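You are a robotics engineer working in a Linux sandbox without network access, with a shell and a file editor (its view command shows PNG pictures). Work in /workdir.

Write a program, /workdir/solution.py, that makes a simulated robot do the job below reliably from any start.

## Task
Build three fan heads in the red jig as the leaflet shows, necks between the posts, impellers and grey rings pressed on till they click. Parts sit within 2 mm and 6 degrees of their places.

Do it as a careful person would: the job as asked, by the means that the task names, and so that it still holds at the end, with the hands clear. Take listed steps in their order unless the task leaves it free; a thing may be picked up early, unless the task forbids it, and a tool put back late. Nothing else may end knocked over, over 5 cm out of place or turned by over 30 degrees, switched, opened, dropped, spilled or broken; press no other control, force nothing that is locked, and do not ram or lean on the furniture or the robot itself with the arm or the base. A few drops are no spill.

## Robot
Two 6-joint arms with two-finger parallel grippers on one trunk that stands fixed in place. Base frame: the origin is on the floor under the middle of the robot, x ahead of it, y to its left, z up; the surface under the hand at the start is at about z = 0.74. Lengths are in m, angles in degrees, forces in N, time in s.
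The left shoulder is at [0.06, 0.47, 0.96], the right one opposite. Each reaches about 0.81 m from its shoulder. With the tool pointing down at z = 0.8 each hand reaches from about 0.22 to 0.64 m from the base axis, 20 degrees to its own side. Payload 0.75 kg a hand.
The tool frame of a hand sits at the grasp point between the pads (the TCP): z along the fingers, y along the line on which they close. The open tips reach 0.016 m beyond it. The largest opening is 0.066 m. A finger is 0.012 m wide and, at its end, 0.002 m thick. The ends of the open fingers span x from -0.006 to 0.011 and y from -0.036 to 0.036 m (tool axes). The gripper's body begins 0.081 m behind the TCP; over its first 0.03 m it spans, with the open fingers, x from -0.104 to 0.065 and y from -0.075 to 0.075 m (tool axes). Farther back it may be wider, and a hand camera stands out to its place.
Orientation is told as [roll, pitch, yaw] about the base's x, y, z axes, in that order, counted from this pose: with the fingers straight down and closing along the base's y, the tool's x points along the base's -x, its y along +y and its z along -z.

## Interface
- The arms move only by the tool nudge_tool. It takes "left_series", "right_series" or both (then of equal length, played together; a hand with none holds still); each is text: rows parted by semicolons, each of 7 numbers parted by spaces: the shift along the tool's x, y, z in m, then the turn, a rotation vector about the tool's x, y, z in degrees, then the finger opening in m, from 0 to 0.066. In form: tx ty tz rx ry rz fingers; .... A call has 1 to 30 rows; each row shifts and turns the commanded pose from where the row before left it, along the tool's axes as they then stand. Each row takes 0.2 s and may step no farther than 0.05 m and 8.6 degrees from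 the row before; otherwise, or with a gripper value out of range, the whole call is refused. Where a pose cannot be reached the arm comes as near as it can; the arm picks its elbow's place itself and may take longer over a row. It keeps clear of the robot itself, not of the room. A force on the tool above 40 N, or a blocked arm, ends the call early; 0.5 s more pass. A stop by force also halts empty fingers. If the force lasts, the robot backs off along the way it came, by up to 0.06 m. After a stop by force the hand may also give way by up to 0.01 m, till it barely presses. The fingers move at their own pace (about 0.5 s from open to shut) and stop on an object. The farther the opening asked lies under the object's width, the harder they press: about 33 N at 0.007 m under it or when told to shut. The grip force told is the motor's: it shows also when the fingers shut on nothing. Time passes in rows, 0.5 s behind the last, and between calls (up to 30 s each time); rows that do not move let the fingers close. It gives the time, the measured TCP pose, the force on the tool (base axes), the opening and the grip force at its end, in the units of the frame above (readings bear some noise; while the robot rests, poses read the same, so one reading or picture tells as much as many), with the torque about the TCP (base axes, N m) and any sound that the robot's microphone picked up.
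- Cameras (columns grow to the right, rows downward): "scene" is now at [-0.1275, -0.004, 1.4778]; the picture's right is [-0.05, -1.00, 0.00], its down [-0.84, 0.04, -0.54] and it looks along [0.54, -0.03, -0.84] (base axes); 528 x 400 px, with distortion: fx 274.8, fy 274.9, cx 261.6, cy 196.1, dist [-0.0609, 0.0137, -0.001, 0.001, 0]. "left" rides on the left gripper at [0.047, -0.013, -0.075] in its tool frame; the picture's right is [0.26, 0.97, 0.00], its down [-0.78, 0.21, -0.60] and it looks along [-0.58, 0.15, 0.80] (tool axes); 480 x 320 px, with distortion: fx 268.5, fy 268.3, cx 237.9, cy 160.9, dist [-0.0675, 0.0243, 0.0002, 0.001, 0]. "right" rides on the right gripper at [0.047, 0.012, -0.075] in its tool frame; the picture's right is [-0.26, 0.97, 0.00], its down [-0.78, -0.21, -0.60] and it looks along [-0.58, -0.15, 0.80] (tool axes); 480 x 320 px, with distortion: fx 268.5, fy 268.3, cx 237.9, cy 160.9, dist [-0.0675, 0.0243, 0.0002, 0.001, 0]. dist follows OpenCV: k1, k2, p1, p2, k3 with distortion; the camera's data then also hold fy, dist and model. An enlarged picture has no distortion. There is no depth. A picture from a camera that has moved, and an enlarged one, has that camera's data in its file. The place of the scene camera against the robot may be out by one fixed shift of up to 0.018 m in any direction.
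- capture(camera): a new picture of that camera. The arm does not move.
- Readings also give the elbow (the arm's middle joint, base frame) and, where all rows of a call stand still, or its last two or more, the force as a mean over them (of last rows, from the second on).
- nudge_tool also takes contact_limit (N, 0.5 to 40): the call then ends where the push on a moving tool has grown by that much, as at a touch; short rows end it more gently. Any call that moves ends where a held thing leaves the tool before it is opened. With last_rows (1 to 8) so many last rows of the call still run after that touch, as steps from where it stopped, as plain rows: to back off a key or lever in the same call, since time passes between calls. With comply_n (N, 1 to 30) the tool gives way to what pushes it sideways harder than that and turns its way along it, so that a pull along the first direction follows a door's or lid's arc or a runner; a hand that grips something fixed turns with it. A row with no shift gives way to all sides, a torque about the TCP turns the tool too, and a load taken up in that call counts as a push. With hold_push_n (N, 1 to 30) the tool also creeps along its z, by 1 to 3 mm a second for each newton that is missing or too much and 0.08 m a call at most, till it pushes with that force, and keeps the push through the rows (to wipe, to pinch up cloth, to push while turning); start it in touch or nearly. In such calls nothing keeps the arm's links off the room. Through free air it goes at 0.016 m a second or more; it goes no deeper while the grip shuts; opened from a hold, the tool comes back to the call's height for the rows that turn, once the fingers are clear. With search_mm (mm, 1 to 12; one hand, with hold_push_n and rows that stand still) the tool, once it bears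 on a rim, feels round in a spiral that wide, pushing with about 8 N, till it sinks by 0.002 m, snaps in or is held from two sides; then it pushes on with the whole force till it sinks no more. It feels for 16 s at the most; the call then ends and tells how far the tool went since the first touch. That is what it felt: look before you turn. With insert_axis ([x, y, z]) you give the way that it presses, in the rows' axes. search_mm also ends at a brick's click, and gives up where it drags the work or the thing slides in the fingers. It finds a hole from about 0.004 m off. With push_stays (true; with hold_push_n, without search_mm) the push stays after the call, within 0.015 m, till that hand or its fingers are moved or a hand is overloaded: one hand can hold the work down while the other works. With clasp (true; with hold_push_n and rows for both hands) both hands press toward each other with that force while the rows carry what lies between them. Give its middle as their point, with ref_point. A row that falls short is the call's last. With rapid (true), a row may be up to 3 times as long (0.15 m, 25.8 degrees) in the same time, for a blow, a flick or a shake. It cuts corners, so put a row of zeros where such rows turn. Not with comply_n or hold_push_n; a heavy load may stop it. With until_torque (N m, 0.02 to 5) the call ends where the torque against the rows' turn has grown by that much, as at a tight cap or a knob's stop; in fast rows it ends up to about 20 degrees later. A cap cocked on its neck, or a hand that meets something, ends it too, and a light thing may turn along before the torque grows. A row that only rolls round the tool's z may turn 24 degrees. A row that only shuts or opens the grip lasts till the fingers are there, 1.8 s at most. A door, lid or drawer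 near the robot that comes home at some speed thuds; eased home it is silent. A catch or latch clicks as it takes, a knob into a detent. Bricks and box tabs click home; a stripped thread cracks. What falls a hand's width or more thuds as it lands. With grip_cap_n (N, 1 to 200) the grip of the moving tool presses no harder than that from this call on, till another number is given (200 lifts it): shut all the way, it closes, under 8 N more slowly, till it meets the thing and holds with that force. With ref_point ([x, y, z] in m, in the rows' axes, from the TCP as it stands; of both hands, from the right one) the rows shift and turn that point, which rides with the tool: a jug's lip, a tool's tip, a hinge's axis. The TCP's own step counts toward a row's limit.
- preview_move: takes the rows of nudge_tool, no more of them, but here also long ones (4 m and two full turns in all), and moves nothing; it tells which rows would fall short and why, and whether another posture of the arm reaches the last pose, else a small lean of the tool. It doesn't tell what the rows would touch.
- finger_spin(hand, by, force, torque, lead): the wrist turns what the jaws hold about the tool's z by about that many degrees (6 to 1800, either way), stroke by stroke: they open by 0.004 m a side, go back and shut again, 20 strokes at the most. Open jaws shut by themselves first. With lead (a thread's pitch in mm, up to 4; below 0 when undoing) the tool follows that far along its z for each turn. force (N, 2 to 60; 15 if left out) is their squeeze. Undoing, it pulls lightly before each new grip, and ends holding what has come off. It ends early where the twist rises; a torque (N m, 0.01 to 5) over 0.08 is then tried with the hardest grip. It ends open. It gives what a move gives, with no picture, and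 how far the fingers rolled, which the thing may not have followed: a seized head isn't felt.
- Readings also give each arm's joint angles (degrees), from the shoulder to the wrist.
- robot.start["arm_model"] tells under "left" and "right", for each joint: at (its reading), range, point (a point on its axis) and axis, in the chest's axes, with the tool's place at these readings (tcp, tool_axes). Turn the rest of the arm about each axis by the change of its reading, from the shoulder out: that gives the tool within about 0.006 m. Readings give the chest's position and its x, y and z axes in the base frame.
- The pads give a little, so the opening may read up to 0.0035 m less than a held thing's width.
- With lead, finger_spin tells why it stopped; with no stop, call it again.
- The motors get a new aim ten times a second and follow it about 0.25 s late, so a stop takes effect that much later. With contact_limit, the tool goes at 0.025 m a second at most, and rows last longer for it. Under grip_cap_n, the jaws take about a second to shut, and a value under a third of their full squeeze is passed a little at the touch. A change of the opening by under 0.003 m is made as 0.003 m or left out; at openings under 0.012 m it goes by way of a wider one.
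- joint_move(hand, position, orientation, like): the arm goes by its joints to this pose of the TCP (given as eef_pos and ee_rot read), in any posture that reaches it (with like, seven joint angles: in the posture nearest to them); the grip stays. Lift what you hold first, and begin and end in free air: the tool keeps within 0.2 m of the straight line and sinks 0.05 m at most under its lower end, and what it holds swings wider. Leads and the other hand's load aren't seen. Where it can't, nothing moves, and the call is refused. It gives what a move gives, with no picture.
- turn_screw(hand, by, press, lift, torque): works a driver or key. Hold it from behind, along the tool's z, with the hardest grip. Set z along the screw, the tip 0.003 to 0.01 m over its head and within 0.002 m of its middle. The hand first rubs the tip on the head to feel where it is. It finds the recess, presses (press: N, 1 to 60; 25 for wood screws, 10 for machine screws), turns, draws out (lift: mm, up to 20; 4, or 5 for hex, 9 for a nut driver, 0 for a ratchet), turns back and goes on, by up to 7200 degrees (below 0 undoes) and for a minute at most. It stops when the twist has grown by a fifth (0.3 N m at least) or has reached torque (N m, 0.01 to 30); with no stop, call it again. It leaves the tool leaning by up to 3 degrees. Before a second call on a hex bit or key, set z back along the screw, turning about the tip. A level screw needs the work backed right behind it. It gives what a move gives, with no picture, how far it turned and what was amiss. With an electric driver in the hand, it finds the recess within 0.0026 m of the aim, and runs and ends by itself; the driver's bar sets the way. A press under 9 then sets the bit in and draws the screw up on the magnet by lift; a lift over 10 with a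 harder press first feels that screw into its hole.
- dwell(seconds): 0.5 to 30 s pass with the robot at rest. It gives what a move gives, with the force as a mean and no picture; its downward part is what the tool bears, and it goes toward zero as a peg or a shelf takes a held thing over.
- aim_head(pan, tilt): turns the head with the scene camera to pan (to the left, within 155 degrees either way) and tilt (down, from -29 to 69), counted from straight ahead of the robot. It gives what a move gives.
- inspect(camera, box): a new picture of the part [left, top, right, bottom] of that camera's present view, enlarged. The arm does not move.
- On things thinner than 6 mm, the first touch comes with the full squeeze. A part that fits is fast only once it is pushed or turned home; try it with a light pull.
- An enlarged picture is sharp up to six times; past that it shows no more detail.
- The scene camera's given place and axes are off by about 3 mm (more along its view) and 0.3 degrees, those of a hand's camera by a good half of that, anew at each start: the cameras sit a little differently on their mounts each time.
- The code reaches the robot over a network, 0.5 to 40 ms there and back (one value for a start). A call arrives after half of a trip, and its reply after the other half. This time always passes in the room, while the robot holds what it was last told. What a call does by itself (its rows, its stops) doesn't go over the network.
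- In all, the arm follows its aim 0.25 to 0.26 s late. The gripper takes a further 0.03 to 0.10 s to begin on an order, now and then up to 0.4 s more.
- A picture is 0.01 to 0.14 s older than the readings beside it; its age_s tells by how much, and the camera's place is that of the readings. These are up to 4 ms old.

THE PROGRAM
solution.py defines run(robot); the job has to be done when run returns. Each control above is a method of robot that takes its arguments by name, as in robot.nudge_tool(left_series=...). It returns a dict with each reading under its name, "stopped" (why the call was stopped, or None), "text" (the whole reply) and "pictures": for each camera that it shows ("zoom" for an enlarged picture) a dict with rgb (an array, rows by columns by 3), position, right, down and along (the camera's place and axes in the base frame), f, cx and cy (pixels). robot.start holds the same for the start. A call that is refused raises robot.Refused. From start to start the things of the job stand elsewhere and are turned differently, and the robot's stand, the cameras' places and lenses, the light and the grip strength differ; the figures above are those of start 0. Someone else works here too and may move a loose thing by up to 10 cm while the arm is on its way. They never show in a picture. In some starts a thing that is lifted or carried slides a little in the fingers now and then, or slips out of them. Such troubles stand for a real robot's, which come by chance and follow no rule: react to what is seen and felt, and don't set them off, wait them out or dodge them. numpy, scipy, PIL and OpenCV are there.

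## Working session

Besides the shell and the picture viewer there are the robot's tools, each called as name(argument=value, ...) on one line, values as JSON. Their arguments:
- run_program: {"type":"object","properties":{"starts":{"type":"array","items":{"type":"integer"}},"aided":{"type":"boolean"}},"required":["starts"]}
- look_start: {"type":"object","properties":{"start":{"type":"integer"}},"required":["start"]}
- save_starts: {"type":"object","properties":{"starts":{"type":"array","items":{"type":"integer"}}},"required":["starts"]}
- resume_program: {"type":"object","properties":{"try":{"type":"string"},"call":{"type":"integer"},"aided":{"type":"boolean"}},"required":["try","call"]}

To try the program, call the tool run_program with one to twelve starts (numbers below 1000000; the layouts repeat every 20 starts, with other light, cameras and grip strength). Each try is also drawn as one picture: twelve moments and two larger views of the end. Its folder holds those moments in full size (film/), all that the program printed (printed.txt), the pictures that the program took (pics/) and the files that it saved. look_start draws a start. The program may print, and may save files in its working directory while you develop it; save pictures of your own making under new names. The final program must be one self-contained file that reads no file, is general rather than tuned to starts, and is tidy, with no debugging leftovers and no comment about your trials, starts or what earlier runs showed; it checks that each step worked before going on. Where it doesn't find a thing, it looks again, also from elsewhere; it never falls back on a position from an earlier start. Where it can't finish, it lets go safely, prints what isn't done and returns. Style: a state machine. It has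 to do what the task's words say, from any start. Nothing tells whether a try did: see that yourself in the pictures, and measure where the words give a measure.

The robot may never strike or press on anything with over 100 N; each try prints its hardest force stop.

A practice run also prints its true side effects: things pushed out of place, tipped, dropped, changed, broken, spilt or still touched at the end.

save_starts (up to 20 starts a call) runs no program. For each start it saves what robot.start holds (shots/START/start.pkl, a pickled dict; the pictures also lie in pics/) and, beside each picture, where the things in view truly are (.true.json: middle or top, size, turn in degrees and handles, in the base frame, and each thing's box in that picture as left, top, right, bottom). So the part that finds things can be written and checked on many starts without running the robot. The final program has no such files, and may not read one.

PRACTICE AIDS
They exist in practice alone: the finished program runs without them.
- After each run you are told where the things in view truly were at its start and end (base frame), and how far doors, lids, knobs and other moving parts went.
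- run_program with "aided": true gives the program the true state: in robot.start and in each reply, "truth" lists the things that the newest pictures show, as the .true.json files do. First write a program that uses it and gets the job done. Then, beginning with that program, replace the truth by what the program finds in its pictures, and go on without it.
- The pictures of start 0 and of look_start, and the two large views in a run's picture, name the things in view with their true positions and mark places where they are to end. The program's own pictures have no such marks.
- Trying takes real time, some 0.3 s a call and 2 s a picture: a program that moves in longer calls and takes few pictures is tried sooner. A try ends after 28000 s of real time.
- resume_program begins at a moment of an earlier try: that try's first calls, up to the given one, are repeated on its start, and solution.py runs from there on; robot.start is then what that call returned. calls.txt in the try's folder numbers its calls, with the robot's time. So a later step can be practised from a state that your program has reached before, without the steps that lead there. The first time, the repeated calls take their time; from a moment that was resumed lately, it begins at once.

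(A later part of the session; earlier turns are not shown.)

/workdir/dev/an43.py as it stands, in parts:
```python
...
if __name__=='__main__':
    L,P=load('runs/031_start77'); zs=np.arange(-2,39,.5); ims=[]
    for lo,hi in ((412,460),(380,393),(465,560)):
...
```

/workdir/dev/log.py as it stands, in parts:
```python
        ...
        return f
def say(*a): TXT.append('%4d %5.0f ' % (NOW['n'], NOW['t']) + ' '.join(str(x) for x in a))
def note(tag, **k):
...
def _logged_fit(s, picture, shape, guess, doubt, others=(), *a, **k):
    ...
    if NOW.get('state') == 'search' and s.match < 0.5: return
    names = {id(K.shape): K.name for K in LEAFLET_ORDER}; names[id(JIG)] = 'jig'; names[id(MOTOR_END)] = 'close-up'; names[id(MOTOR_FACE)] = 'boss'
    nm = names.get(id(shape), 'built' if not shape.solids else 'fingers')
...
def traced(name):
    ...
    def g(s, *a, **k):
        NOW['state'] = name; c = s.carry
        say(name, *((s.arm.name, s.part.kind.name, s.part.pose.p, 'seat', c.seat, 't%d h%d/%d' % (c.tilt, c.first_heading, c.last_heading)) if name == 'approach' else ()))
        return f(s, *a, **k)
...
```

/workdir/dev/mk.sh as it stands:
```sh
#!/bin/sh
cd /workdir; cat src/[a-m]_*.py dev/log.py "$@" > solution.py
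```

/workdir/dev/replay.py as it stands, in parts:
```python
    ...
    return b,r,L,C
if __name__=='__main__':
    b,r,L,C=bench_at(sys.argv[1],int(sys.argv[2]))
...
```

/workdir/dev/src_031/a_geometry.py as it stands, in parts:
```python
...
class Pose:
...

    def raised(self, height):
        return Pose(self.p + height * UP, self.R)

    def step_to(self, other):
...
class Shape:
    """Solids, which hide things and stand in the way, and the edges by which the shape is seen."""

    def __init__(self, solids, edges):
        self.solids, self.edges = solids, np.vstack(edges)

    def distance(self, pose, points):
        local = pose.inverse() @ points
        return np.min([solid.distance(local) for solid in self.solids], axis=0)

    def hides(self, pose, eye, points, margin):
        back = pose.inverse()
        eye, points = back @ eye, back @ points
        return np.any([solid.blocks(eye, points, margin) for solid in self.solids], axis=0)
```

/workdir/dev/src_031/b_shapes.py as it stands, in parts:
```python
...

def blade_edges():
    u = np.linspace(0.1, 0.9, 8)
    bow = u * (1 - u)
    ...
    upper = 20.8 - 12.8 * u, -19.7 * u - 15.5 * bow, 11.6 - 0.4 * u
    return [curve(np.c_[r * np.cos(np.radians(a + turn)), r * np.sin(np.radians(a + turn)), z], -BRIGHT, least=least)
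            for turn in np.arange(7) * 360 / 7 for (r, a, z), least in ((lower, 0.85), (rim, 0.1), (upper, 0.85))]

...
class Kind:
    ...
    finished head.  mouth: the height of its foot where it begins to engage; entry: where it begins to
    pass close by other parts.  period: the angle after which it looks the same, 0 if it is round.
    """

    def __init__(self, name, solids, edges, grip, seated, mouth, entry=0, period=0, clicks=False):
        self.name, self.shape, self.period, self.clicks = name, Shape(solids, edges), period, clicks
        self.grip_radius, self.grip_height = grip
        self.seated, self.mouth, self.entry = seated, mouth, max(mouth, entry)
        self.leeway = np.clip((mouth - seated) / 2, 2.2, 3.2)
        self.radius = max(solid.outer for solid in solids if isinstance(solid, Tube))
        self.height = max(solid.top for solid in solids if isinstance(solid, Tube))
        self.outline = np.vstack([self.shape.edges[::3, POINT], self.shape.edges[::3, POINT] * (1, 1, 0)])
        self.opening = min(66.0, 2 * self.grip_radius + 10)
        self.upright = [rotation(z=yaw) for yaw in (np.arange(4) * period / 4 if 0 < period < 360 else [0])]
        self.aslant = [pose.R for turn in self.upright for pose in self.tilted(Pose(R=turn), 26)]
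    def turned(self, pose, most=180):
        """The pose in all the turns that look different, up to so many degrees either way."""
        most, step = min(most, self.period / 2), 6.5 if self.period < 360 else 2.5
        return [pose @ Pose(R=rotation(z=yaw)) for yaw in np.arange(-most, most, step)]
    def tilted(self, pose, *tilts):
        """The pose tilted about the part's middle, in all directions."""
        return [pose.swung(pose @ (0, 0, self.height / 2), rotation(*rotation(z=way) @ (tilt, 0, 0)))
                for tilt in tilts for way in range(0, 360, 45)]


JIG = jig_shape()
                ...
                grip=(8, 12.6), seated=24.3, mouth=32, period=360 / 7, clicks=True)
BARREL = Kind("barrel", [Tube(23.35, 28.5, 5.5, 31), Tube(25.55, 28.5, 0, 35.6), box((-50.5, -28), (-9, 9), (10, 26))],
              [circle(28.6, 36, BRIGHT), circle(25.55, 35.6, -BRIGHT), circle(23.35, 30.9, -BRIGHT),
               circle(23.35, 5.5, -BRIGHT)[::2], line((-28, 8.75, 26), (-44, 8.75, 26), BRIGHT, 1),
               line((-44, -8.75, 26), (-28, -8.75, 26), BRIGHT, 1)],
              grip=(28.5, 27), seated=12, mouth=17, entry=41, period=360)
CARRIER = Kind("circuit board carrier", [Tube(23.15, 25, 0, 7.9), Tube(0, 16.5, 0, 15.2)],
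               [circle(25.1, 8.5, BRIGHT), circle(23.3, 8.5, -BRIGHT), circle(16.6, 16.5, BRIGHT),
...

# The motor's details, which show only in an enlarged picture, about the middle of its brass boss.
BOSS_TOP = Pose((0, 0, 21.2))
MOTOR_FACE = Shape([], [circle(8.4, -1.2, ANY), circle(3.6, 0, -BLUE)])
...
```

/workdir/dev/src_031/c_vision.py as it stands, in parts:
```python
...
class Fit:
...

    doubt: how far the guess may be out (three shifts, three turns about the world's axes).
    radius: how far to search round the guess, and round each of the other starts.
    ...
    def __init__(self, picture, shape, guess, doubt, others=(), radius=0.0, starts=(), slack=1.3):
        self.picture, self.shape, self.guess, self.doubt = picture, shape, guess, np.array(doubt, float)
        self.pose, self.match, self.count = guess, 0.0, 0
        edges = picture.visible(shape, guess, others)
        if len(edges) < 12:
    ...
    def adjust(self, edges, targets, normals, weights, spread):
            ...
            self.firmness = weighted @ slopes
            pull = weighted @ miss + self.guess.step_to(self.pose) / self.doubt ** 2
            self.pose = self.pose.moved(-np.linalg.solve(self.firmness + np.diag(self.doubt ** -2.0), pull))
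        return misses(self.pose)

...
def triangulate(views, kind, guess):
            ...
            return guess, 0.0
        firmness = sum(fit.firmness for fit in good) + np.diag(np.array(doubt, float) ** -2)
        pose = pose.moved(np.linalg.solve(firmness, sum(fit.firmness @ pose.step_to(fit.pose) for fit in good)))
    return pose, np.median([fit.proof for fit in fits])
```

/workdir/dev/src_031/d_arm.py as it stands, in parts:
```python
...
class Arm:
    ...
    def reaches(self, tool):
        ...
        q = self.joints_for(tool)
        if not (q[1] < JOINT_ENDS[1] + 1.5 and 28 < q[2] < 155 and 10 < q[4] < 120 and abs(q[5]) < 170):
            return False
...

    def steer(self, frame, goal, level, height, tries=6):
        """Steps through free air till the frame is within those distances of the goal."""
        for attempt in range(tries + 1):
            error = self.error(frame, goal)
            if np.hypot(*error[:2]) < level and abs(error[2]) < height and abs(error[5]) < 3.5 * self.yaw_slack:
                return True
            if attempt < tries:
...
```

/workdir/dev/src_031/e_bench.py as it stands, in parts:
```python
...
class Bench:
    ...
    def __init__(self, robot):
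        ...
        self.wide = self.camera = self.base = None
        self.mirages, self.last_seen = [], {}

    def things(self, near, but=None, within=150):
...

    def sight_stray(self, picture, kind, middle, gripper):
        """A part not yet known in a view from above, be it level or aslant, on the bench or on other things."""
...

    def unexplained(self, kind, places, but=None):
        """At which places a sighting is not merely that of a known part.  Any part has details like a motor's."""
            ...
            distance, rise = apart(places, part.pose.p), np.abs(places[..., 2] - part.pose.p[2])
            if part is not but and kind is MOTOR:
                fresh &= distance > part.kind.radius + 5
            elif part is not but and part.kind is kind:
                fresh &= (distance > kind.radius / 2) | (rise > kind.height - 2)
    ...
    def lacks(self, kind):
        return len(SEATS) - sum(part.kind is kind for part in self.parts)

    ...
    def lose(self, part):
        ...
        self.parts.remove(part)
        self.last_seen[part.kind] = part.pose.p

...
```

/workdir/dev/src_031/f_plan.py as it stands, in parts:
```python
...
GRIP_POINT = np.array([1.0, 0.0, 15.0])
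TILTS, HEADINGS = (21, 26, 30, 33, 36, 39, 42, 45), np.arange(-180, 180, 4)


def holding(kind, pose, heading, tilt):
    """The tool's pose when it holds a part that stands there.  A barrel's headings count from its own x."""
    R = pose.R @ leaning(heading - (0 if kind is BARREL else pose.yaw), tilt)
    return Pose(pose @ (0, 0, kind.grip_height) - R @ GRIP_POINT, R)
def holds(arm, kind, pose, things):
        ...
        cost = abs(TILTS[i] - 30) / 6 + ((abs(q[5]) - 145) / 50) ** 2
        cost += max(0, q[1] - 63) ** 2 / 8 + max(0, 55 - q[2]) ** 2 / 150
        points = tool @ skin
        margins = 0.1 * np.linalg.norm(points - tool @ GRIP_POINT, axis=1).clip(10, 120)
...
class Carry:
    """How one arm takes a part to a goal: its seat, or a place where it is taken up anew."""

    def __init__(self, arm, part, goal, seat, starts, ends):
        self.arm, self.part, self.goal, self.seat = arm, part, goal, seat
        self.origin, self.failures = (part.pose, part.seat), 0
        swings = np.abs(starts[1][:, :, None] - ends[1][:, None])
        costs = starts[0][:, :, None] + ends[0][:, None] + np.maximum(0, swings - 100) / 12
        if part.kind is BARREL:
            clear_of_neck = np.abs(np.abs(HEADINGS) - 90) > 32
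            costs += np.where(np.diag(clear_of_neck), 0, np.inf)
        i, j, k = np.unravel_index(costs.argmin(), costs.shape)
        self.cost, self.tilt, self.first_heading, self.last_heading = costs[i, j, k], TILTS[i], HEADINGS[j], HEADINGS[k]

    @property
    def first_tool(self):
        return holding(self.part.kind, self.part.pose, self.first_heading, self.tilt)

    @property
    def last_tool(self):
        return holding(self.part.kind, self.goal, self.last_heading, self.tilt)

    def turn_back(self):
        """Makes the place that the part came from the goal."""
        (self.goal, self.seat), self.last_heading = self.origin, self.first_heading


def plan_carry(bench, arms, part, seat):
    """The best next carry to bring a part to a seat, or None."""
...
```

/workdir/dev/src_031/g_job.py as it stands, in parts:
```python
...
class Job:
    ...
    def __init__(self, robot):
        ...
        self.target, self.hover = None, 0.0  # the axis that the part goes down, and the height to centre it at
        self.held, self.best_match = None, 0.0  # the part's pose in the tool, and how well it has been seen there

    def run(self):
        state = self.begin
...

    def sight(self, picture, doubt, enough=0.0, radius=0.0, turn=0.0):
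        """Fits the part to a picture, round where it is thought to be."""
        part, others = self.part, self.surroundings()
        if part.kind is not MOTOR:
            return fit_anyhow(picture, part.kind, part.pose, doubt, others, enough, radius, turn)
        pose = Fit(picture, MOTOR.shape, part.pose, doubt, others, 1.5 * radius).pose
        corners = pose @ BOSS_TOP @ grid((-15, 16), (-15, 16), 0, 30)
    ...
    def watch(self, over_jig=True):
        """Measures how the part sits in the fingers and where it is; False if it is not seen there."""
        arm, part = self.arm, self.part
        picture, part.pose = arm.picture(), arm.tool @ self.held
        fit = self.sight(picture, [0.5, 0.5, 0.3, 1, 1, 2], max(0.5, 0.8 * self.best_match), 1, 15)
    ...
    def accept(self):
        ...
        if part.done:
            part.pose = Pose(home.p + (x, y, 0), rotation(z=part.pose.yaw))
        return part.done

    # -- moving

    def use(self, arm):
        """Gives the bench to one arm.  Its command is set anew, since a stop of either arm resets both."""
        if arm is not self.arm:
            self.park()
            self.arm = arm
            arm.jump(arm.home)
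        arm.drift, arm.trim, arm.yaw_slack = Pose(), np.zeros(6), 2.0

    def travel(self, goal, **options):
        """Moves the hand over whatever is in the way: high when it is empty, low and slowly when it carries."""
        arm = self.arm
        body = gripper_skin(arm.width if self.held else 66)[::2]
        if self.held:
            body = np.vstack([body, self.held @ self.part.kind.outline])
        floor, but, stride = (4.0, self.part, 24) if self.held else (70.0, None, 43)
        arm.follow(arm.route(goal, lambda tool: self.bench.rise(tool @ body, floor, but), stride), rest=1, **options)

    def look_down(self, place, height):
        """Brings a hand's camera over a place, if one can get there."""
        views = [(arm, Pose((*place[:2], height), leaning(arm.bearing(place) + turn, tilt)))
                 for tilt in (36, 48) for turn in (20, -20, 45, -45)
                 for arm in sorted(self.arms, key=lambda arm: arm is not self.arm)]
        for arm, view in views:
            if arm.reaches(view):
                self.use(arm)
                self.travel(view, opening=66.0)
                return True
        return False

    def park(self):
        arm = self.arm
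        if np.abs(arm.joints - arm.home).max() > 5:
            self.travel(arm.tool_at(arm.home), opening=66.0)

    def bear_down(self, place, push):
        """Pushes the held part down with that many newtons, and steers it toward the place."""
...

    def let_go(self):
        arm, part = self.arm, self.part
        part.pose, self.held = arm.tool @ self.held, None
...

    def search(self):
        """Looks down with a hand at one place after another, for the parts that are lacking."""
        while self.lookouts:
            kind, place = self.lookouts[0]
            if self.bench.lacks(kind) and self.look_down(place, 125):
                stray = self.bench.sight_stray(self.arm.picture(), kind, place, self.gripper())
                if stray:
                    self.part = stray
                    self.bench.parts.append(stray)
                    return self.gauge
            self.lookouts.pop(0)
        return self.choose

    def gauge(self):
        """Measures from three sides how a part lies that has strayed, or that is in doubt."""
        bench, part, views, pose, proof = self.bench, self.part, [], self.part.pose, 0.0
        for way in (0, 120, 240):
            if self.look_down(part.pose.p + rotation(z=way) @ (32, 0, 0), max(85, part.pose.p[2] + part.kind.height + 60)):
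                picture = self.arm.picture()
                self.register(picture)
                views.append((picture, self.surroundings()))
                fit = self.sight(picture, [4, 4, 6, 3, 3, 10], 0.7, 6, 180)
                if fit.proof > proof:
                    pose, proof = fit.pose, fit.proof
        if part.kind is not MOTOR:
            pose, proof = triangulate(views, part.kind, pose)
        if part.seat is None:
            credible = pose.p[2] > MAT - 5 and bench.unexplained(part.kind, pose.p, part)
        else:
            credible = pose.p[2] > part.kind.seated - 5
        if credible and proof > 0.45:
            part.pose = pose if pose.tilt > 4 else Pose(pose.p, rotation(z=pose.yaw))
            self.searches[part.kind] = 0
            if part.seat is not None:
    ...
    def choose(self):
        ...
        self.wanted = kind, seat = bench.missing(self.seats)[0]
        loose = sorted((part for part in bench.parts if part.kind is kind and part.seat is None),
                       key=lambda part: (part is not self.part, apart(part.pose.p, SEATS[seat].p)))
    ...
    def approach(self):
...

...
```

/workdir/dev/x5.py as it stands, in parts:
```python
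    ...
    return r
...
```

```bash
cd /workdir && python3 - <<'EOF'
exec(open('/workdir/dev/ed.py').read())
# geometry
sub('a_geometry.py','''    def raised(self, height):
        return Pose(self.p + height * UP, self.R)
''','''    def raised(self, height, up=UP):
        return Pose(self.p + height * up, self.R)
''')
sub('a_geometry.py','''    """Solids, which hide things and stand in the way, and the edges by which the shape is seen."""

    def __init__(self, solids, edges):
        self.solids, self.edges = solids, np.vstack(edges)

    def distance(self, pose, points):
        local = pose.inverse() @ points
''','''    """Solids, which hide things and stand in the way, and the edges by which the shape is seen."""

    def __init__(self, solids, edges):
        self.solids, self.solids_frame, self.edges = solids, Pose(), np.vstack(edges)

    def distance(self, pose, points):
        local = (pose @ self.solids_frame).inverse() @ points
''')
sub('a_geometry.py','''        back = pose.inverse()
        eye,''','''        back = (pose @ self.solids_frame).inverse()
        eye,''')
# kinds
sub('b_shapes.py','''    pass close by other parts.  period: the angle after which it looks the same, 0 if it is round.
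    """

    def __init__(self, name, solids, edges, grip, seated, mouth, entry=0, period=0, clicks=False):
        self.name, self.shape, self.period, self.clicks = name, Shape(solids, edges), period, clicks
        self.grip_radius, self.grip_height = grip
''','''    pass close by other parts.  period: the angle after which it looks the same, 0 if it is round.
    keyed: if its turn matters, how far the hand's heading may be from its x axis.
    """

    def __init__(self, name, solids, edges, grip, seated=0, mouth=0, entry=0, period=0, keyed=0, clicks=False):
        self.name, self.shape, self.clicks = name, Shape(solids, edges), clicks
        self.period, self.keyed, (self.grip_radius, self.grip_height) = 360 if keyed else period, keyed, grip
        self.proper, self.overturned = self, []
''')
sub('b_shapes.py','''        self.height = max(solid.top for solid in solids if isinstance(solid, Tube))
        self.outline = np.vstack([self.shape.edges[::3, POINT], self.shape.edges[::3, POINT] * (1, 1, 0)])
''','''        self.outline = np.vstack([self.shape.edges[::3, POINT], self.shape.edges[::3, POINT] * (1, 1, 0)])
        self.height = self.outline[:, 2].max()
''')
sub('b_shapes.py','''(np.arange(4) * period / 4 if 0 < period < 360 else [0])]''','''(np.arange(4) * period / 4 if period else [0])]''')
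sub('b_shapes.py','''6.5 if self.period < 360 else 2.5''','''2.5 if self.keyed else 6.5''')
sub('b_shapes.py','''        return [pose.swung(pose @ (0, 0, self.height / 2), rotation(*rotation(z=way) @ (tilt, 0, 0)))
                for tilt in tilts for way in range(0, 360, 45)]

''','''        return [pose @ Pose().swung(UP * self.height / 2, rotation(*rotation(z=way) @ (tilt, 0, 0)))
                for tilt in tilts for way in range(0, 360, 45)]


class Overturned(Kind):
    """A kind of part as it may lie after a fall.  flip: the part's own axes, in those of the way it lies."""

    def __init__(self, proper, flip, edges, grip, **symmetry):
        super().__init__(proper.name, proper.shape.solids, edges, grip, **symmetry)
        self.proper, self.flip, self.shape.solids_frame = proper, flip, flip


def upside_down(height):
    return Pose(height * UP, rotation(x=180))

''')
sub('b_shapes.py','''BARREL = Kind("barrel", [Tube(23.35, 28.5, 5.5, 31), Tube(25.55, 28.5, 0, 35.6), box((-50.5, -28), (-9, 9), (10, 26))],
              [circle(28.6, 36, BRIGHT), circle(25.55, 35.6, -BRIGHT), circle(23.35, 30.9, -BRIGHT),
               circle(23.35, 5.5, -BRIGHT)[::2], line((-28, 8.75, 26), (-44, 8.75, 26), BRIGHT, 1),
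               line((-44, -8.75, 26), (-28, -8.75, 26), BRIGHT, 1)],
              grip=(28.5, 27), seated=12, mouth=17, entry=41, period=360)
''','''BARREL_END = [circle(28.6, 36, BRIGHT), circle(25.55, 35.6, -BRIGHT),
              line((-28, 8.75, 26), (-44, 8.75, 26), BRIGHT, 1), line((-44, -8.75, 26), (-28, -8.75, 26), BRIGHT, 1)]
BARREL = Kind("barrel", [Tube(23.35, 28.5, 29.5, 31), Tube(25.55, 28.5, 0, 35.6), box((-50.5, -28), (-9, 9), (10, 26))],
              BARREL_END + [circle(23.35, 30.9, -BRIGHT), circle(25.55, 0.4, -BRIGHT)[::2]],
              grip=(28.5, 27), seated=12, mouth=17, entry=41, keyed=58)
''')
sub('b_shapes.py','''
# The motor's details,''','''
GRILLE.overturned = [Overturned(GRILLE, upside_down(17), [circle(28.05, 17, BRIGHT)], (28, 11.5))]
IMPELLER.overturned = [Overturned(IMPELLER, upside_down(15.5), blade_edges(upside_down(15.5)), (22, 6.5), period=360 / 7)]
BARREL.overturned = [Overturned(BARREL, upside_down(36), BARREL_END + [circle(23.4, 6.5, -BRIGHT)], (28.5, 27), keyed=58)]
CARRIER.overturned = [Overturned(CARRIER, upside_down(16.5), [circle(25.1, 16.5, BRIGHT), circle(23.3, 16.5, -BRIGHT)], (25, 11.5))]
RING.overturned = [Overturned(RING, upside_down(12), [circle(28.45, 12, BRIGHT), circle(25.5, 12, -BRIGHT),
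                                                      circle(21.85, 6.8, -BRIGHT)], (28.4, 7.5))]

# The motor's details,''')
sub('b_shapes.py','''def blade_edges():
''','''def blade_edges(pose=Pose()):
''')
sub('b_shapes.py','''    return [curve(np.c_[r * np.cos(np.radians(a + turn)), r * np.sin(np.radians(a + turn)), z], -BRIGHT, least=least)
''','''    return [curve(pose @ np.c_[r * np.cos(np.radians(a + turn)), r * np.sin(np.radians(a + turn)), z],
                  -BRIGHT * pose.R[2, 2], least=least)
''')
# fit: doubts in the guess's own axes
sub('c_vision.py','''(three shifts, three turns about the world's axes)''','''(three shifts and three turns, in its own axes)''')
sub('c_vision.py','''        self.picture, self.shape, self.guess, self.doubt = picture, shape, guess, np.array(doubt, float)
        self.pose, self.match, self.count = guess, 0.0, 0
''','''        self.picture, self.shape, self.guess, self.doubt = picture, shape, guess, doubt
        self.pose, self.match, self.count = guess, 0.0, 0
        weights = np.kron(np.eye(2), guess.R) / doubt
        self.trust = weights @ weights.T
''')
sub('c_vision.py','''            pull = weighted @ miss + self.guess.step_to(self.pose) / self.doubt ** 2
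            self.pose = self.pose.moved(-np.linalg.solve(self.firmness + np.diag(self.doubt ** -2.0), pull))
''','''            pull = weighted @ miss + self.trust @ self.guess.step_to(self.pose)
            self.pose = self.pose.moved(-np.linalg.solve(self.firmness + self.trust, pull))
''')
sub('c_vision.py','''        firmness = sum(fit.firmness for fit in good) + np.diag(np.array(doubt, float) ** -2)
''','''        firmness = sum(fit.firmness for fit in good) + good[0].trust
''')
# arm
sub('d_arm.py','''10 < q[4] < 120 and abs(q[5]) < 170):''','''10 < q[4] < 120 and np.abs(q[3:]).max() < 170):''')
# planning
sub('f_plan.py','''A barrel's headings count from its own x."""
    R = pose.R @ leaning(heading - (0 if kind is BARREL else pose.yaw), tilt)''','''A keyed part's headings count from its own x."""
    R = pose.R @ leaning(heading - (0 if kind.keyed else pose.yaw), tilt)''')
sub('f_plan.py','''        cost += max(0, q[1] - 63) ** 2 / 8 + max(0, 55 - q[2]) ** 2 / 150
''','''        cost += max(0, q[1] - 63) ** 2 / 8 + max(0, 55 - q[2]) ** 2 / 150 + max(0, abs(q[3]) - 120) / 10
''')
sub('f_plan.py','''    """How one arm takes a part to a goal: its seat, or a place where it is taken up anew."""
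''','''    """How one arm takes a part to a goal: its seat, a place where it is taken up anew, or the other hand."""
''')
sub('f_plan.py','''        self.origin, self.failures = (part.pose, part.seat), 0
        swings''','''        swings''')
sub('f_plan.py','''        if part.kind is BARREL:
            clear_of_neck = np.abs(np.abs(HEADINGS) - 90) > 32
            costs += np.where(np.diag(clear_of_neck), 0, np.inf)
''','''        if part.kind.keyed:
            costs += np.where(np.diag(np.abs(np.abs(HEADINGS) - 90) > 90 - part.kind.keyed), 0, np.inf)
''')
sub('f_plan.py','''HEADINGS[j], HEADINGS[k]

''','''HEADINGS[j], HEADINGS[k]
        self.origin, self.failures = (part.pose, part.seat, self.first_heading), 0

''')
sub('f_plan.py','''        (self.goal, self.seat), self.last_heading = self.origin, self.first_heading
''','''        self.goal, self.seat, self.last_heading = self.origin
''')
s=open('src/f_plan.py').read(); s=s[:s.index('def plan_carry')]+'''def meetings(bench, kind):
    """Poses for an overturned part, between the arms, at which its top faces one of them."""
    return [bench.base @ Pose(MEETING_PLACE, rotation(x=side * MEETING_TILT) @ rotation(z=roll)) @ kind.flip.inverse()
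            for side in (-1, 1) for roll in (range(0, 360, 45) if kind.keyed else [0])]


def plan_carry(bench, arms, part, seat, giver=None):
    """The best next carry to bring a part to a seat, or None.  giver: the gripper that it is to be taken from."""
    def ways(pose, *obstacles):
        return [holds(arm, kind, pose, [*bench.things(pose.p, part, 210), *obstacles]) for arm in arms]

    def cheapest(starts, goals):
        return min((Carry(arm, part, goal, seat, *pair) for goal, seat, ends in goals
                    for arm, *pair in zip(arms, starts, ends)), key=lambda carry: carry.cost)

    kind = part.kind
    goals = [(SEATS[seat].raised(kind.seated), seat)] if kind is kind.proper else [(pose, None) for pose in meetings(bench, kind)]
    goals = [(goal, seat, ways(goal)) for goal, seat in goals]
    starts = ways(part.pose, giver) if giver else ways(part.pose)
    best = cheapest(starts, goals)
    best.cost += np.inf if giver else 0
    for count, spot in enumerate(bench.free_spots(part)):
        if best.cost < (16 if count else 8) or np.isinf([start[0] for start in starts]).all():
            break
        straight = ways(spot)
        for yaw in range(-180, 180, 12) if kind.keyed else [0]:
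            middles = np.roll(straight, -yaw // 4, axis=-1)
            carry = cheapest(starts, [(Pose(spot.p, rotation(z=yaw)), None, middles)])
            carry.cost += 3 + cheapest(middles, goals).cost
            best = min(best, carry, key=lambda carry: carry.cost)
    return best if np.isfinite(best.cost) else None
'''
s=s.replace('''np.arange(-180, 180, 4)
''','''np.arange(-180, 180, 4)
MEETING_PLACE, MEETING_TILT = (400, 0, 900), 90  # in the robot's base frame
''',1)
open('src/f_plan.py','w').write(s)
EOF
cat dev/an24.py | head -30
```

```text
"""time the planner"""
import time,cProfile
exec(open('/workdir/dev/replay.py').read().split("if __name__")[0])
run=sys.argv[1]
L=pickle.load(open(f'/workdir/runs/{run}/log.pkl','rb'))
first=[o['n'] for n,t,o in L if n=='inspect'][1]
b,r,L,C=bench_at(run,first); b.parts+=b.survey()
arms=[Arm(r,n) for n in('left','right')]
for a in arms: a.base=b.base
def go():
  for kind in LEAFLET_ORDER:
    for seat in (0,2):
        p=[p for p in b.parts if p.kind is kind][seat]; t=time.process_time(); c=plan_carry(b,arms,p,seat)
        print(kind.name,seat,c.arm.name,c.seat,c.tilt,c.first_heading,c.last_heading,'%.1f'%c.cost,'%.1fs'%(time.process_time()-t))
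if len(sys.argv)>2: cProfile.run('go()',sort='cumtime')
else: go()
```

```bash
cd /workdir && python3 - <<'EOF'
exec(open('/workdir/dev/ed.py').read())
sub('f_plan.py','range(-180, 180, 12) if kind.keyed','range(-96, 97, 12) if kind.keyed')
EOF
cat > dev/an44.py <<'EOF'
"""hand-over plans offline"""
import time
exec(open('/workdir/dev/replay.py').read().split("if __name__")[0])
run='031_start77'
L=pickle.load(open(f'/workdir/runs/{run}/log.pkl','rb'))
first=[o['n'] for n,t,o in L if n=='inspect'][1]
try: b,r=pickle.load(open('/tmp/bench77.pkl','rb')),None
except Exception: b=None
b0,r,L,C=bench_at(run,first)
if b is None:
    b0.parts+=b0.survey(); pickle.dump(([(LEAFLET_ORDER.index(p.kind),p.pose.p,p.pose.R) for p in b0.parts],b0.free_places),open('/tmp/bench77.pkl','wb'))
else: b0.parts=[Part(LEAFLET_ORDER[k],Pose(p,R)) for k,p,R in b[0]]; b0.free_places=b[1]
b=b0
arms=[Arm(r,n) for n in('left','right')]
for a in arms: a.base=b.base
def trial(twin,p):
    part=Part(twin,p); b.parts.append(part); t=time.process_time()
    c=plan_carry(b,arms,part,0); b.parts.remove(part)
    if c is None: print(twin.name,'NONE'); return
    s='%-8s %-5s t%d h%4d/%4d c%4.1f z%3.0f q %s'%(twin.name[-8:],c.arm.name,c.tilt,c.first_heading,c.last_heading,c.cost,c.goal.p[2],c.arm.joints_for(c.last_tool).round())
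    if c.goal.p[2]>80:
        d=plan_carry(b,arms,Part(twin.proper,c.goal@twin.flip),0,(gripper_shape(2*twin.grip_radius),c.last_tool))
        s+=' NONE' if d is None else ' | %-5s t%d h%4d/%4d c%4.1f q %s'%(d.arm.name,d.tilt,d.first_heading,d.last_heading,d.cost,d.arm.joints_for(d.first_tool).round())
    print(s,'%.0fs'%(time.process_time()-t),flush=True)
if __name__=='__main__':
  for arg in sys.argv[1:]:
    x,z,MEETING_TILT=map(float,arg.split(',')); MEETING_PLACE=(x,0,z); print(arg)
    for kind in LEAFLET_ORDER:
        for twin in kind.overturned:
            for y,yaw in ((130,20),(-100,200)) + ((100,90),(0,-60))*bool(twin.keyed):
                trial(twin,Pose((-130,y,MAT),rotation(z=yaw)))
EOF
(OMP_NUM_THREADS=1 python3 dev/an44.py 400,900,90 > /tmp/o1.txt 2>&1; cat /tmp/o1.txt)
```

```text
400,900,90
r grille right t30 h  44/ -72 c 1.4 z150 q [  43.   28.  102.  100.   32. -142.] | left  t30 h 104/ -48 c10.6 q [-37.  33.  92. -79.  51.  98.] 3s
r grille right t26 h  28/ -76 c 3.2 z150 q [  42.   30.  102.  102.   38. -142.] | left  t30 h 112/ -48 c10.9 q [-36.  35.  89. -77.  56.  90.] 3s
impeller right t30 h  44/ -72 c 2.3 z150 q [  44.   28.  102.  100.   32. -142.] | left  t30 h  72/ -48 c 6.3 q [ -42.   26.  106. -101.   34.  144.] 3s
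impeller right t26 h  28/ -76 c 4.1 z150 q [  42.   30.  101.  102.   38. -141.] | left  t30 h  76/ -48 c 6.3 q [-41.  27. 104. -96.  35. 137.] 3s
barrel   right t30 h  20/  20 c 0.8 z150 q [  44.   28.  103.  103.   31. -146.] | left  t30 h -12/ -12 c 5.9 q [-39.  26. 106. -95.  38. 135.] 8s
barrel   right t26 h-168/-168 c 2.2 z150 q [  42.   30.  101.  100.   38. -138.] | left  t30 h-124/-124 c11.9 q [-31.  45.  80. -79.  77.  63.] 8s
barrel   right t30 h -40/ -40 c 1.2 z150 q [  42.   30.   97.   87.   38. -119.] | left  t30 h  -4/  -4 c 8.8 q [ -45.   25.  117. -145.   37. -149.] 8s
barrel   left  t30 h  24/  24 c 0.8 z150 q [ -44.   28.  103. -104.   31.  148.] | right t30 h -24/ -24 c 9.5 q [  41.   25.  109.  105.   34. -152.] 8s
 carrier right t30 h  44/ -72 c 1.3 z150 q [  43.   28.  103.  100.   32. -142.] | left  t30 h  92/ -48 c 6.3 q [-38.  30.  98. -84.  44. 112.] 3s
 carrier right t26 h  28/ -76 c 3.1 z150 q [  42.   30.  102.  102.   38. -142.] | left  t30 h  92/ -48 c 6.4 q [-38.  30.  98. -84.  44. 112.] 3s
rey ring right t30 h  44/ -72 c 2.2 z150 q [  43.   28.  103.  101.   32. -142.] | left  t30 h 104/ -48 c 9.7 q [-37.  33.  92. -79.  51.  97.] 3s
rey ring right t26 h  28/ -76 c 4.1 z150 q [  42.   29.  102.  102.   38. -142.] | left  t30 h 112/ -48 c10.0 q [-36.  35.  89. -77.  56.  89.] 3s
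```

```bash
cd /workdir && python3 - <<'EOF'
exec(open('/workdir/dev/ed.py').read())
sub('b_shapes.py','''(np.arange(4) * period / 4 if period else [0])]''','''np.arange(0, period or 1, 13)]''')
sub('b_shapes.py','''        self.proper, self.flip, self.shape.solids_frame = proper, flip, flip
''','''        self.proper, self.flip, self.shape.solids_frame, self.aslant = proper, flip, flip, []
''')
sub('b_shapes.py','''    return Pose(height * UP, rotation(x=180))

''','''    return Pose(height * UP, rotation(x=180))


def flanks(radius, height, first, last):
    """The outline of a cylinder that lies along x, as it is seen from above."""
    return [line((first, -radius, height), (last, -radius, height), BRIGHT, 0.7),
            line((last, radius, height), (first, radius, height), BRIGHT, 0.7)]

''')
sub('b_shapes.py','''IMPELLER.overturned =''','''MOTOR_LYING = Pose((-6, 0, 9), rotation(y=90))
MOTOR.overturned = [Overturned(MOTOR, MOTOR_LYING, [
    *flanks(9, 9.5, -2, 13), *flanks(1.5, 9, 15.5, 21.5),
    carried(np.vstack([circle(9, 3.5, BRIGHT, wall=1), circle(8.8, 20, -BRIGHT, wall=1)]), MOTOR_LYING)],
    (9, 7.5), period=360, keyed=5)]
BARREL_LYING = Pose((-4.5, 0, 28.5), rotation(y=90) @ rotation(z=113.6))
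IMPELLER.overturned =''')
sub('b_shapes.py''','''(28.5, 27), keyed=58)]
CARRIER''','''(28.5, 27), keyed=58),
                     Overturned(BARREL, BARREL_LYING, [*flanks(28, 34, -4, 31), carried(np.vstack([
                         circle(28.5, 0, BRIGHT, wall=1, least=0.2), circle(28.5, 36, -BRIGHT, wall=1, least=0.2)]), BARREL_LYING)],
                         (28.5, 27), period=360, keyed=5)]
CARRIER''')
# arm
sub('d_arm.py','''    def steer(self, frame, goal, level, height, tries=6):
        """Steps through free air till the frame is within those distances of the goal."""
        for attempt in range(tries + 1):
            error = self.error(frame, goal)
            if np.hypot(*error[:2]) < level and abs(error[2]) < height and abs(error[5]) < 3.5 * self.yaw_slack:
''','''    def steer(self, frame, goal, across, along, tries=6, way=UP):
        """Steps through free air till the frame is within those distances of the goal, across and along the way."""
        for attempt in range(tries + 1):
            shift, turn = self.error(frame, goal).reshape(2, 3)
            if np.linalg.norm(np.cross(shift, way)) < across and abs(shift @ way) < along and abs(turn @ way) < 3.5 * self.yaw_slack:
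''')
# bench
sub('e_bench.py','''        self.mirages, self.last_seen = [], {}
''','''        self.mirages, self.last_seen, self.fallen = [], {}, set()
''')
s=open('src/e_bench.py').read()
a=s.index('    def sight_stray'); b=s.index('    def unexplained')
s=s[:a]+'''    def ways_to_lie(self, kind):
        """The kind, and if one of them has fallen, also the ways it may be overturned."""
        return [kind.proper] + kind.proper.overturned * (kind.proper in self.fallen)

    def sight_stray(self, picture, kind, middle, gripper):
        """Parts not yet known, with their proofs, in a view from above: level or aslant, on the bench or on other things."""
        things, fits = self.things(middle, within=220), []
        for z in (TRAY, 8, 24, 42, 58) if kind.aslant else (TRAY, 8):
            places = middle * (1, 1, 0) + grid((-120, 120), (-120, 120), z, 2)
            borne = np.min([shape.distance(pose, places) for shape, pose in things], axis=0) < kind.radius
            seen = picture.contains(picture.project(places), 20) & ~picture.plain(places)
            places = places[seen & (borne | (z < 10)) & self.unexplained(kind, places)]
            turns = kind.upright + kind.aslant * (z > TRAY)
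            fits += [Fit(picture, kind.shape, guess, [5, 5, 6, 6, 6, 10], things + [gripper], 3, slack=2.5)
                     for guess in picture.scan(kind.shape, turns, places, 15)]
        fits = [fit_anyhow(picture, kind, fit.pose, fit.doubt, things + [gripper], 0.7, 3, 180)
                for fit in sorted(fits, key=lambda fit: -fit.proof)[:6]]
        return [(fit.proof, Part(kind, fit.pose)) for fit in fits if fit.proof > 0.45 and self.unexplained(kind, fit.pose.p)]

'''+s[b:]
open('src/e_bench.py','w').write(s)
sub('e_bench.py','''part is not but and kind is MOTOR:''','''part is not but and kind.proper is MOTOR:''')
sub('e_bench.py','''part is not but and part.kind is kind:''','''part is not but and part.kind.proper is kind.proper:''')
sub('e_bench.py','''sum(part.kind is kind for part in self.parts)''','''sum(part.kind.proper is kind for part in self.parts)''')
sub('e_bench.py','''self.last_seen[part.kind] =''','''self.last_seen[part.kind.proper] =''')
# plan
sub('f_plan.py','''giver=None):
    """The best next carry to bring a part to a seat, or None.  giver: the gripper that it is to be taken from."""''','''giver=()):
    """The best next carry to bring a part to a seat, or None.  giver: the shapes of a hand that holds it now."""''')
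sub('f_plan.py','''ways(part.pose, giver) if giver else ways(part.pose)''','''ways(part.pose, *giver)''')
sub('f_plan.py','''    def turn_back(self):''','''    @property
    def aloft(self):
        """Whether the goal is a meeting with the other hand."""
        return self.goal.p[2] > 100

    def turn_back(self):''')
# job
J='g_job.py'
sub(J,'''has been seen there
''','''has been seen there
        self.other = None  # during a hand-over, the other hand's carry and what it holds
''')
sub(J,'''    def let_go(self):
''','''    def close_in(self, way):
        """Brings the open fingers near the part, against that direction, and measures it again."""
        kind = self.part.kind
        self.arm.go(self.carry.first_tool.raised(kind.standoff, way), opening=kind.opening, rest=1)
        fit = self.sight(self.arm.picture(), [2, 2, 1, 0.5, 0.5, 3], radius=4, turn=15)
        if fit.match > 0.4:
            self.part.pose = fit.pose
        return fit.match > 0.4

    def seize(self, way):
        """Brings the fingertips round the part and shuts them.  If they do not get it, they draw back."""
        arm, part = self.arm, self.part
        goal = (self.carry.first_tool @ FINGERTIPS).raised(-min(part.misses, 3), way)
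        for height, across, along, tries in ((part.kind.standoff, 1.5, 4, 6), (1.5, 2, 2.5, 6), (0, 1.3, 0.7, 10)):
            arm.steer(FINGERTIPS, goal.raised(height, way), across, along, tries, way)
        if np.linalg.norm(arm.error(FINGERTIPS, goal)[:3]) < 2.8 + 2 * part.misses:
            arm.drive(opening=0.0, rest=3)
            if self.grips():
                self.held, self.best_match = arm.tool.inverse() @ part.pose, 0.7
                return True
            arm.drive(opening=part.kind.opening, rest=2)
        part.misses += 1
        arm.go(arm.tool.raised(20, way), rest=1)
        return False

    def swap(self):
        """Turns to the other hand's share of a hand-over."""
        (self.carry, self.held), self.other = self.other, (self.carry, self.held)
        self.bench.parts[self.bench.parts.index(self.part)] = self.carry.part
        self.arm, self.part = self.carry.arm, self.carry.part

    def let_go(self):
''')
sub('b_shapes.py','''        self.opening = min(66.0, 2 * self.grip_radius + 10)
''','''        self.opening, self.standoff = min(66.0, 2 * self.grip_radius + 10), self.height - self.grip_height + 9
''')
s=open('src/'+J).read()
a=s.index('        arm, part, kind = self.arm, self.part, self.part.kind\n        clear ='); b=s.index('    def lift(self)')
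s=s[:a]+'''        across = self.carry.first_tool.R[:, 1]
        way = unit(UP - across * across[2])
        if not self.close_in(way):
            return self.approach
        self.carry.origin = self.part.pose, self.part.seat, self.carry.first_heading
        if not self.seize(way):
            return self.setback("the fingers do not get hold of it", self.gauge)
        return self.lift

'''+s[b:]
a=s.index('    def search(self)'); b=s.index('        if part.seat is None:\n            credible')
s=s[:a]+'''    def search(self):
        """Looks down with a hand at one place after another, for the parts that are lacking."""
        bench = self.bench
        while self.lookouts:
            kind, place = self.lookouts[0]
            if bench.lacks(kind) and self.look_down(place, 125):
                picture = self.arm.picture()
                strays = [stray for way in bench.ways_to_lie(kind) for stray in bench.sight_stray(picture, way, place, self.gripper())]
                if strays:
                    _, self.part = max(strays, key=lambda stray: stray[0])
                    bench.parts.append(self.part)
                    return self.gauge
            self.lookouts.pop(0)
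        return self.choose

    def gauge(self):
        """Measures from three sides how a part lies that has strayed, or that is in doubt."""
        bench, part, views = self.bench, self.part, []
        height = max(85, part.pose.p[2] + part.kind.height + 60)
        found = dict.fromkeys(bench.ways_to_lie(part.kind) if part.seat is None else [part.kind], (part.pose, 0.0))
        for side in (0, 120, 240):
            if self.look_down(part.pose.p + rotation(z=side) @ (32, 0, 0), height):
                picture = self.arm.picture()
                self.register(picture)
                views.append((picture, self.surroundings()))
                for kind in found:
                    fit = self.sight(picture, [4, 4, 6, 3, 3, 10], 0.7, 6, 180, kind)
                    if fit.proof > found[kind][1]:
                        found[kind] = fit.pose, fit.proof
        for kind in found.keys() - {MOTOR}:
            found[kind] = triangulate(views, kind, found[kind][0])
        part.kind, (pose, proof) = max(found.items(), key=lambda item: item[1][1])
'''+s[b:]
open('src/'+J,'w').write(s)
sub(J,'''turn=0.0):
        """Fits the part to a picture, round where it is thought to be."""
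        part, others = self.part, self.surroundings()
        if part.kind is not MOTOR:
            return fit_anyhow(picture, part.kind, part.pose, doubt, others, enough, radius, turn)
''','''turn=0.0, kind=None):
        """Fits the part to a picture, round where it is thought to be."""
        part, kind, others = self.part, kind or self.part.kind, self.surroundings()
        if kind is not MOTOR:
            return fit_anyhow(picture, kind, part.pose, doubt, others, enough, radius, turn)
''')
sub(J,'''self.searches[part.kind] = 0''','''self.searches[part.kind.proper] = 0''')
sub(J,'''if part.kind is kind and part.seat is None),''','''if part.kind.proper is kind and part.seat is None),''')
sub(J,'''turned = part.kind is BARREL and''','''turned = part.kind.keyed and''')
sub(J,'''            return self.put_down
''','''            return self.offer if carry.aloft else self.put_down
''')
sub(J,'''rotation(z=part.pose.yaw))
        return self.choose

''','''rotation(z=part.pose.yaw))
        return self.gauge if part.kind.proper in self.bench.fallen else self.choose

    # -- states: righting an overturned part

    def offer(self):
        """Holds the part out, and plans how the other hand takes it by its top and stands it on the bench."""
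        giver, part = self.arm, self.part
        if not self.watch(over_jig=False):
            return self.lose_sight
        fingers = [(gripper_shape(giver.width), giver.tool @ Pose((x, 0, 1))) for x in (-7, 0, 7)]
        righted = Part(part.kind.proper, part.pose @ part.kind.flip)
        carry = plan_carry(self.bench, self.arms, righted, self.wanted[1], fingers)
        if carry is None or carry.arm is giver:
            self.carry.turn_back()
            return self.setback("the other hand cannot take it", self.transport)
        carry.origin, self.other = (carry.goal, None, carry.last_heading), (carry, None)
        self.swap()
        self.arm.jump(self.arm.home)
        self.use(self.arm)
        return self.take_over

    def take_over(self):
        """Takes hold of the part that the other hand offers."""
        part, way = self.part, self.part.pose.R[:, 2]
        self.travel(self.carry.first_tool.raised(45, way), opening=66.0)
        fit = self.sight(self.arm.picture(), [6, 6, 4, 2, 2, 5], 0.5, 12, 26)
        part.pose = fit.pose
        if not (fit.match > 0.4 and self.arm.reaches(self.carry.first_tool) and self.close_in(way) and self.seize(way)):
            return self.setback("the other hand does not get hold of it", self.withdraw)
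        self.swap()
        return self.withdraw

    def withdraw(self):
        """Ends a hand-over: this hand opens and draws back, and the other one goes on with the part."""
        arm, self.held = self.arm, None
        arm.drive(opening=66.0, rest=3)
        arm.go(arm.tool @ Pose((0, 0, -45)))
        self.park()
        self.swap()
        self.other = None
        return self.lift

''')
sub(J,'''        arm, part = self.arm, self.part
        fitting = self.held''','''        if self.other:
            for arm in self.arms:
                arm.jump(arm.command)
            return self.withdraw
        arm, part = self.arm, self.part
        fitting = self.held''')
sub(J,'''            part.pose, self.held, seat = arm.tool @ self.held, None, self.carry.seat
''','''            part.pose, self.held, seat = arm.tool @ self.held, None, self.carry.seat
            self.bench.fallen.add(part.kind.proper)
''')
sub(J,'''        if not self.held:
            return self.choose
''','''        if self.other:
            return self.withdraw
        if not self.held:
            return self.choose
''')
s=open('dev/x5.py').read()
s=s.replace("search gauge upright'","search gauge offer take_over withdraw'")
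s=s.replace("'seat', c.seat, 't%d","'lie%d' % (1 + s.part.kind.proper.overturned.index(s.part.kind) if s.part.kind in s.part.kind.proper.overturned else 0), 'seat', c.seat, 't%d").replace("if name == 'approach': x","if name in ('approach', 'take_over'): x")
s=s.replace("say('   POSE', name, s.part.kind.name,","say('   POSE', name, NAME(s.part.kind),")
s=s.replace("say('    triangulate', len(views)","say('    triangulate', NAME(kind), len(views)")
s=s.replace("NOW['state'] not in ('lift', 'put_down')","NOW['state'] not in ('lift', 'put_down', 'offer')")
open('dev/x5.py','w').write(s)
s=open('dev/log.py').read()
s=s.replace("names = {id(K.shape): K.name for K in LEAFLET_ORDER};","names = {id(K.shape): NAME(K) for P in LEAFLET_ORDER for K in [P] + P.overturned};")
s=s.replace("def say(*a)","def NAME(K): return K.name + ('#%d' % K.proper.overturned.index(K) if K in K.proper.overturned else '')\ndef say(*a)")
open('dev/log.py','w').write(s)
s=open('dev/an44.py').read()
s=s.replace("(gripper_shape(2*twin.grip_radius),c.last_tool))","[(gripper_shape(2*twin.grip_radius),c.last_tool@Pose((x,0,1))) for x in (-7,0,7)])")
open('dev/an44.py','w').write(s)
EOF
OMP_NUM_THREADS=1 python3 dev/an44.py 400,900,90
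```

```text
400,900,90
r grille right t30 h  44/ -72 c 1.4 z150 q [  43.   28.  102.  100.   32. -142.] | left  t30 h 124/ -48 c11.5 q [-35.  39.  84. -77.  64.  79.] 4s
r grille right t26 h  28/ -76 c 3.2 z150 q [  42.   30.  102.  102.   38. -142.] | left  t30 h 128/ -48 c11.6 q [-34.  40.  83. -77.  66.  75.] 4s
motor    right t21 h  -4/  -4 c 4.5 z144 q [  64.   27.   95.  -65.   30. -160.] | left  t30 h 136/ -48 c10.8 q [-33.  42.  81. -78.  71.  70.] 7s
motor    right t26 h-176/-176 c 3.5 z144 q [  60.   24.  100.  -64.   21. -170.] NONE 6s
motor    right t30 h  -4/  -4 c 2.0 z141 q [ 48.  33.  76.  24.  49. 130.] | left  t30 h   8/ -68 c14.0 q [ -49.   33.  119. -167.   58. -103.] 6s
motor    left  t36 h  -4/  -4 c 3.9 z141 q [ -45.   33.   78.  -36.   49. -112.] | right t30 h-168/  48 c12.8 q [ 31.  53.  72.  86.  85. -45.] 6s
impeller right t30 h  44/ -72 c 2.3 z150 q [  44.   28.  102.  100.   32. -142.] | left  t30 h 100/ -48 c 7.2 q [-37.  32.  95. -80.  49. 102.] 3s
impeller right t26 h  28/ -76 c 4.1 z150 q [  42.   30.  101.  102.   38. -141.] | left  t30 h 104/ -48 c 7.4 q [-37.  33.  93. -79.  51.  98.] 3s
barrel   right t30 h  20/  20 c 0.8 z150 q [  44.   28.  103.  103.   31. -146.] | left  t30 h -24/ -24 c 6.2 q [ -41.   24.  110. -109.   33.  158.] 8s
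barrel   right t26 h-168/-168 c 2.2 z150 q [  42.   30.  101.  100.   38. -138.] | left  t30 h-124/-124 c11.9 q [-31.  45.  80. -79.  77.  63.] 8s
barrel   right t30 h -40/ -40 c 1.2 z150 q [  42.   30.   97.   87.   38. -119.] | left  t30 h  -4/  -4 c 8.9 q [ -45.   25.  117. -145.   37. -149.] 9s
barrel   left  t30 h  24/  24 c 0.8 z150 q [ -44.   28.  103. -104.   31.  148.] | right t30 h -24/ -24 c 9.6 q [  41.   25.  109.  105.   34. -152.] 8s
barrel   right t26 h   4/   4 c 2.4 z140 q [  67.   30.  105. -115.   40. -127.] | left  t30 h -28/ -28 c 6.7 q [-35.  32.  94. -78.  54.  97.] 6s
barrel   right t26 h-176/-176 c 2.6 z139 q [  66.   28.  107. -114.   38. -127.] | right t30 h-176/-176 c17.6 q [  38.   27.  103.   88.   42. -122.] 8s
barrel   right t30 h  -4/  -4 c 1.7 z124 q [ 55.  26.  92.  -3.  24. 145.] | left  t30 h -40/ -40 c 8.7 q [-31.  43.  82. -78.  74.  68.] 7s
barrel   left  t36 h  -4/  -4 c 3.5 z124 q [ -40.   45.   61.  -45.   74. -121.] | right t30 h  28/  28 c13.0 q [ 46.  45. 116. 164.  85.  71.] 7s
 carrier right t30 h  44/ -72 c 1.3 z150 q [  43.   28.  103.  100.   32. -142.] | left  t30 h 120/ -48 c 7.5 q [-35.  37.  87. -77.  61.  83.] 4s
 carrier right t26 h  28/ -76 c 3.1 z150 q [  42.   30.  102.  102.   38. -142.] | left  t30 h  76/ -48 c 7.7 q [-41.  27. 104. -96.  35. 137.] 4s
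rey ring right t30 h  44/ -72 c 2.2 z150 q [  43.   28.  103.  101.   32. -142.] | left  t30 h 124/ -48 c10.6 q [-35.  39.  84. -77.  64.  79.] 4s
rey ring right t26 h  28/ -76 c 4.1 z150 q [  42.   29.  102.  102.   38. -142.] | left  t30 h 128/ -48 c10.7 q [-34.  41.  82. -77.  66.  75.] 4s
```

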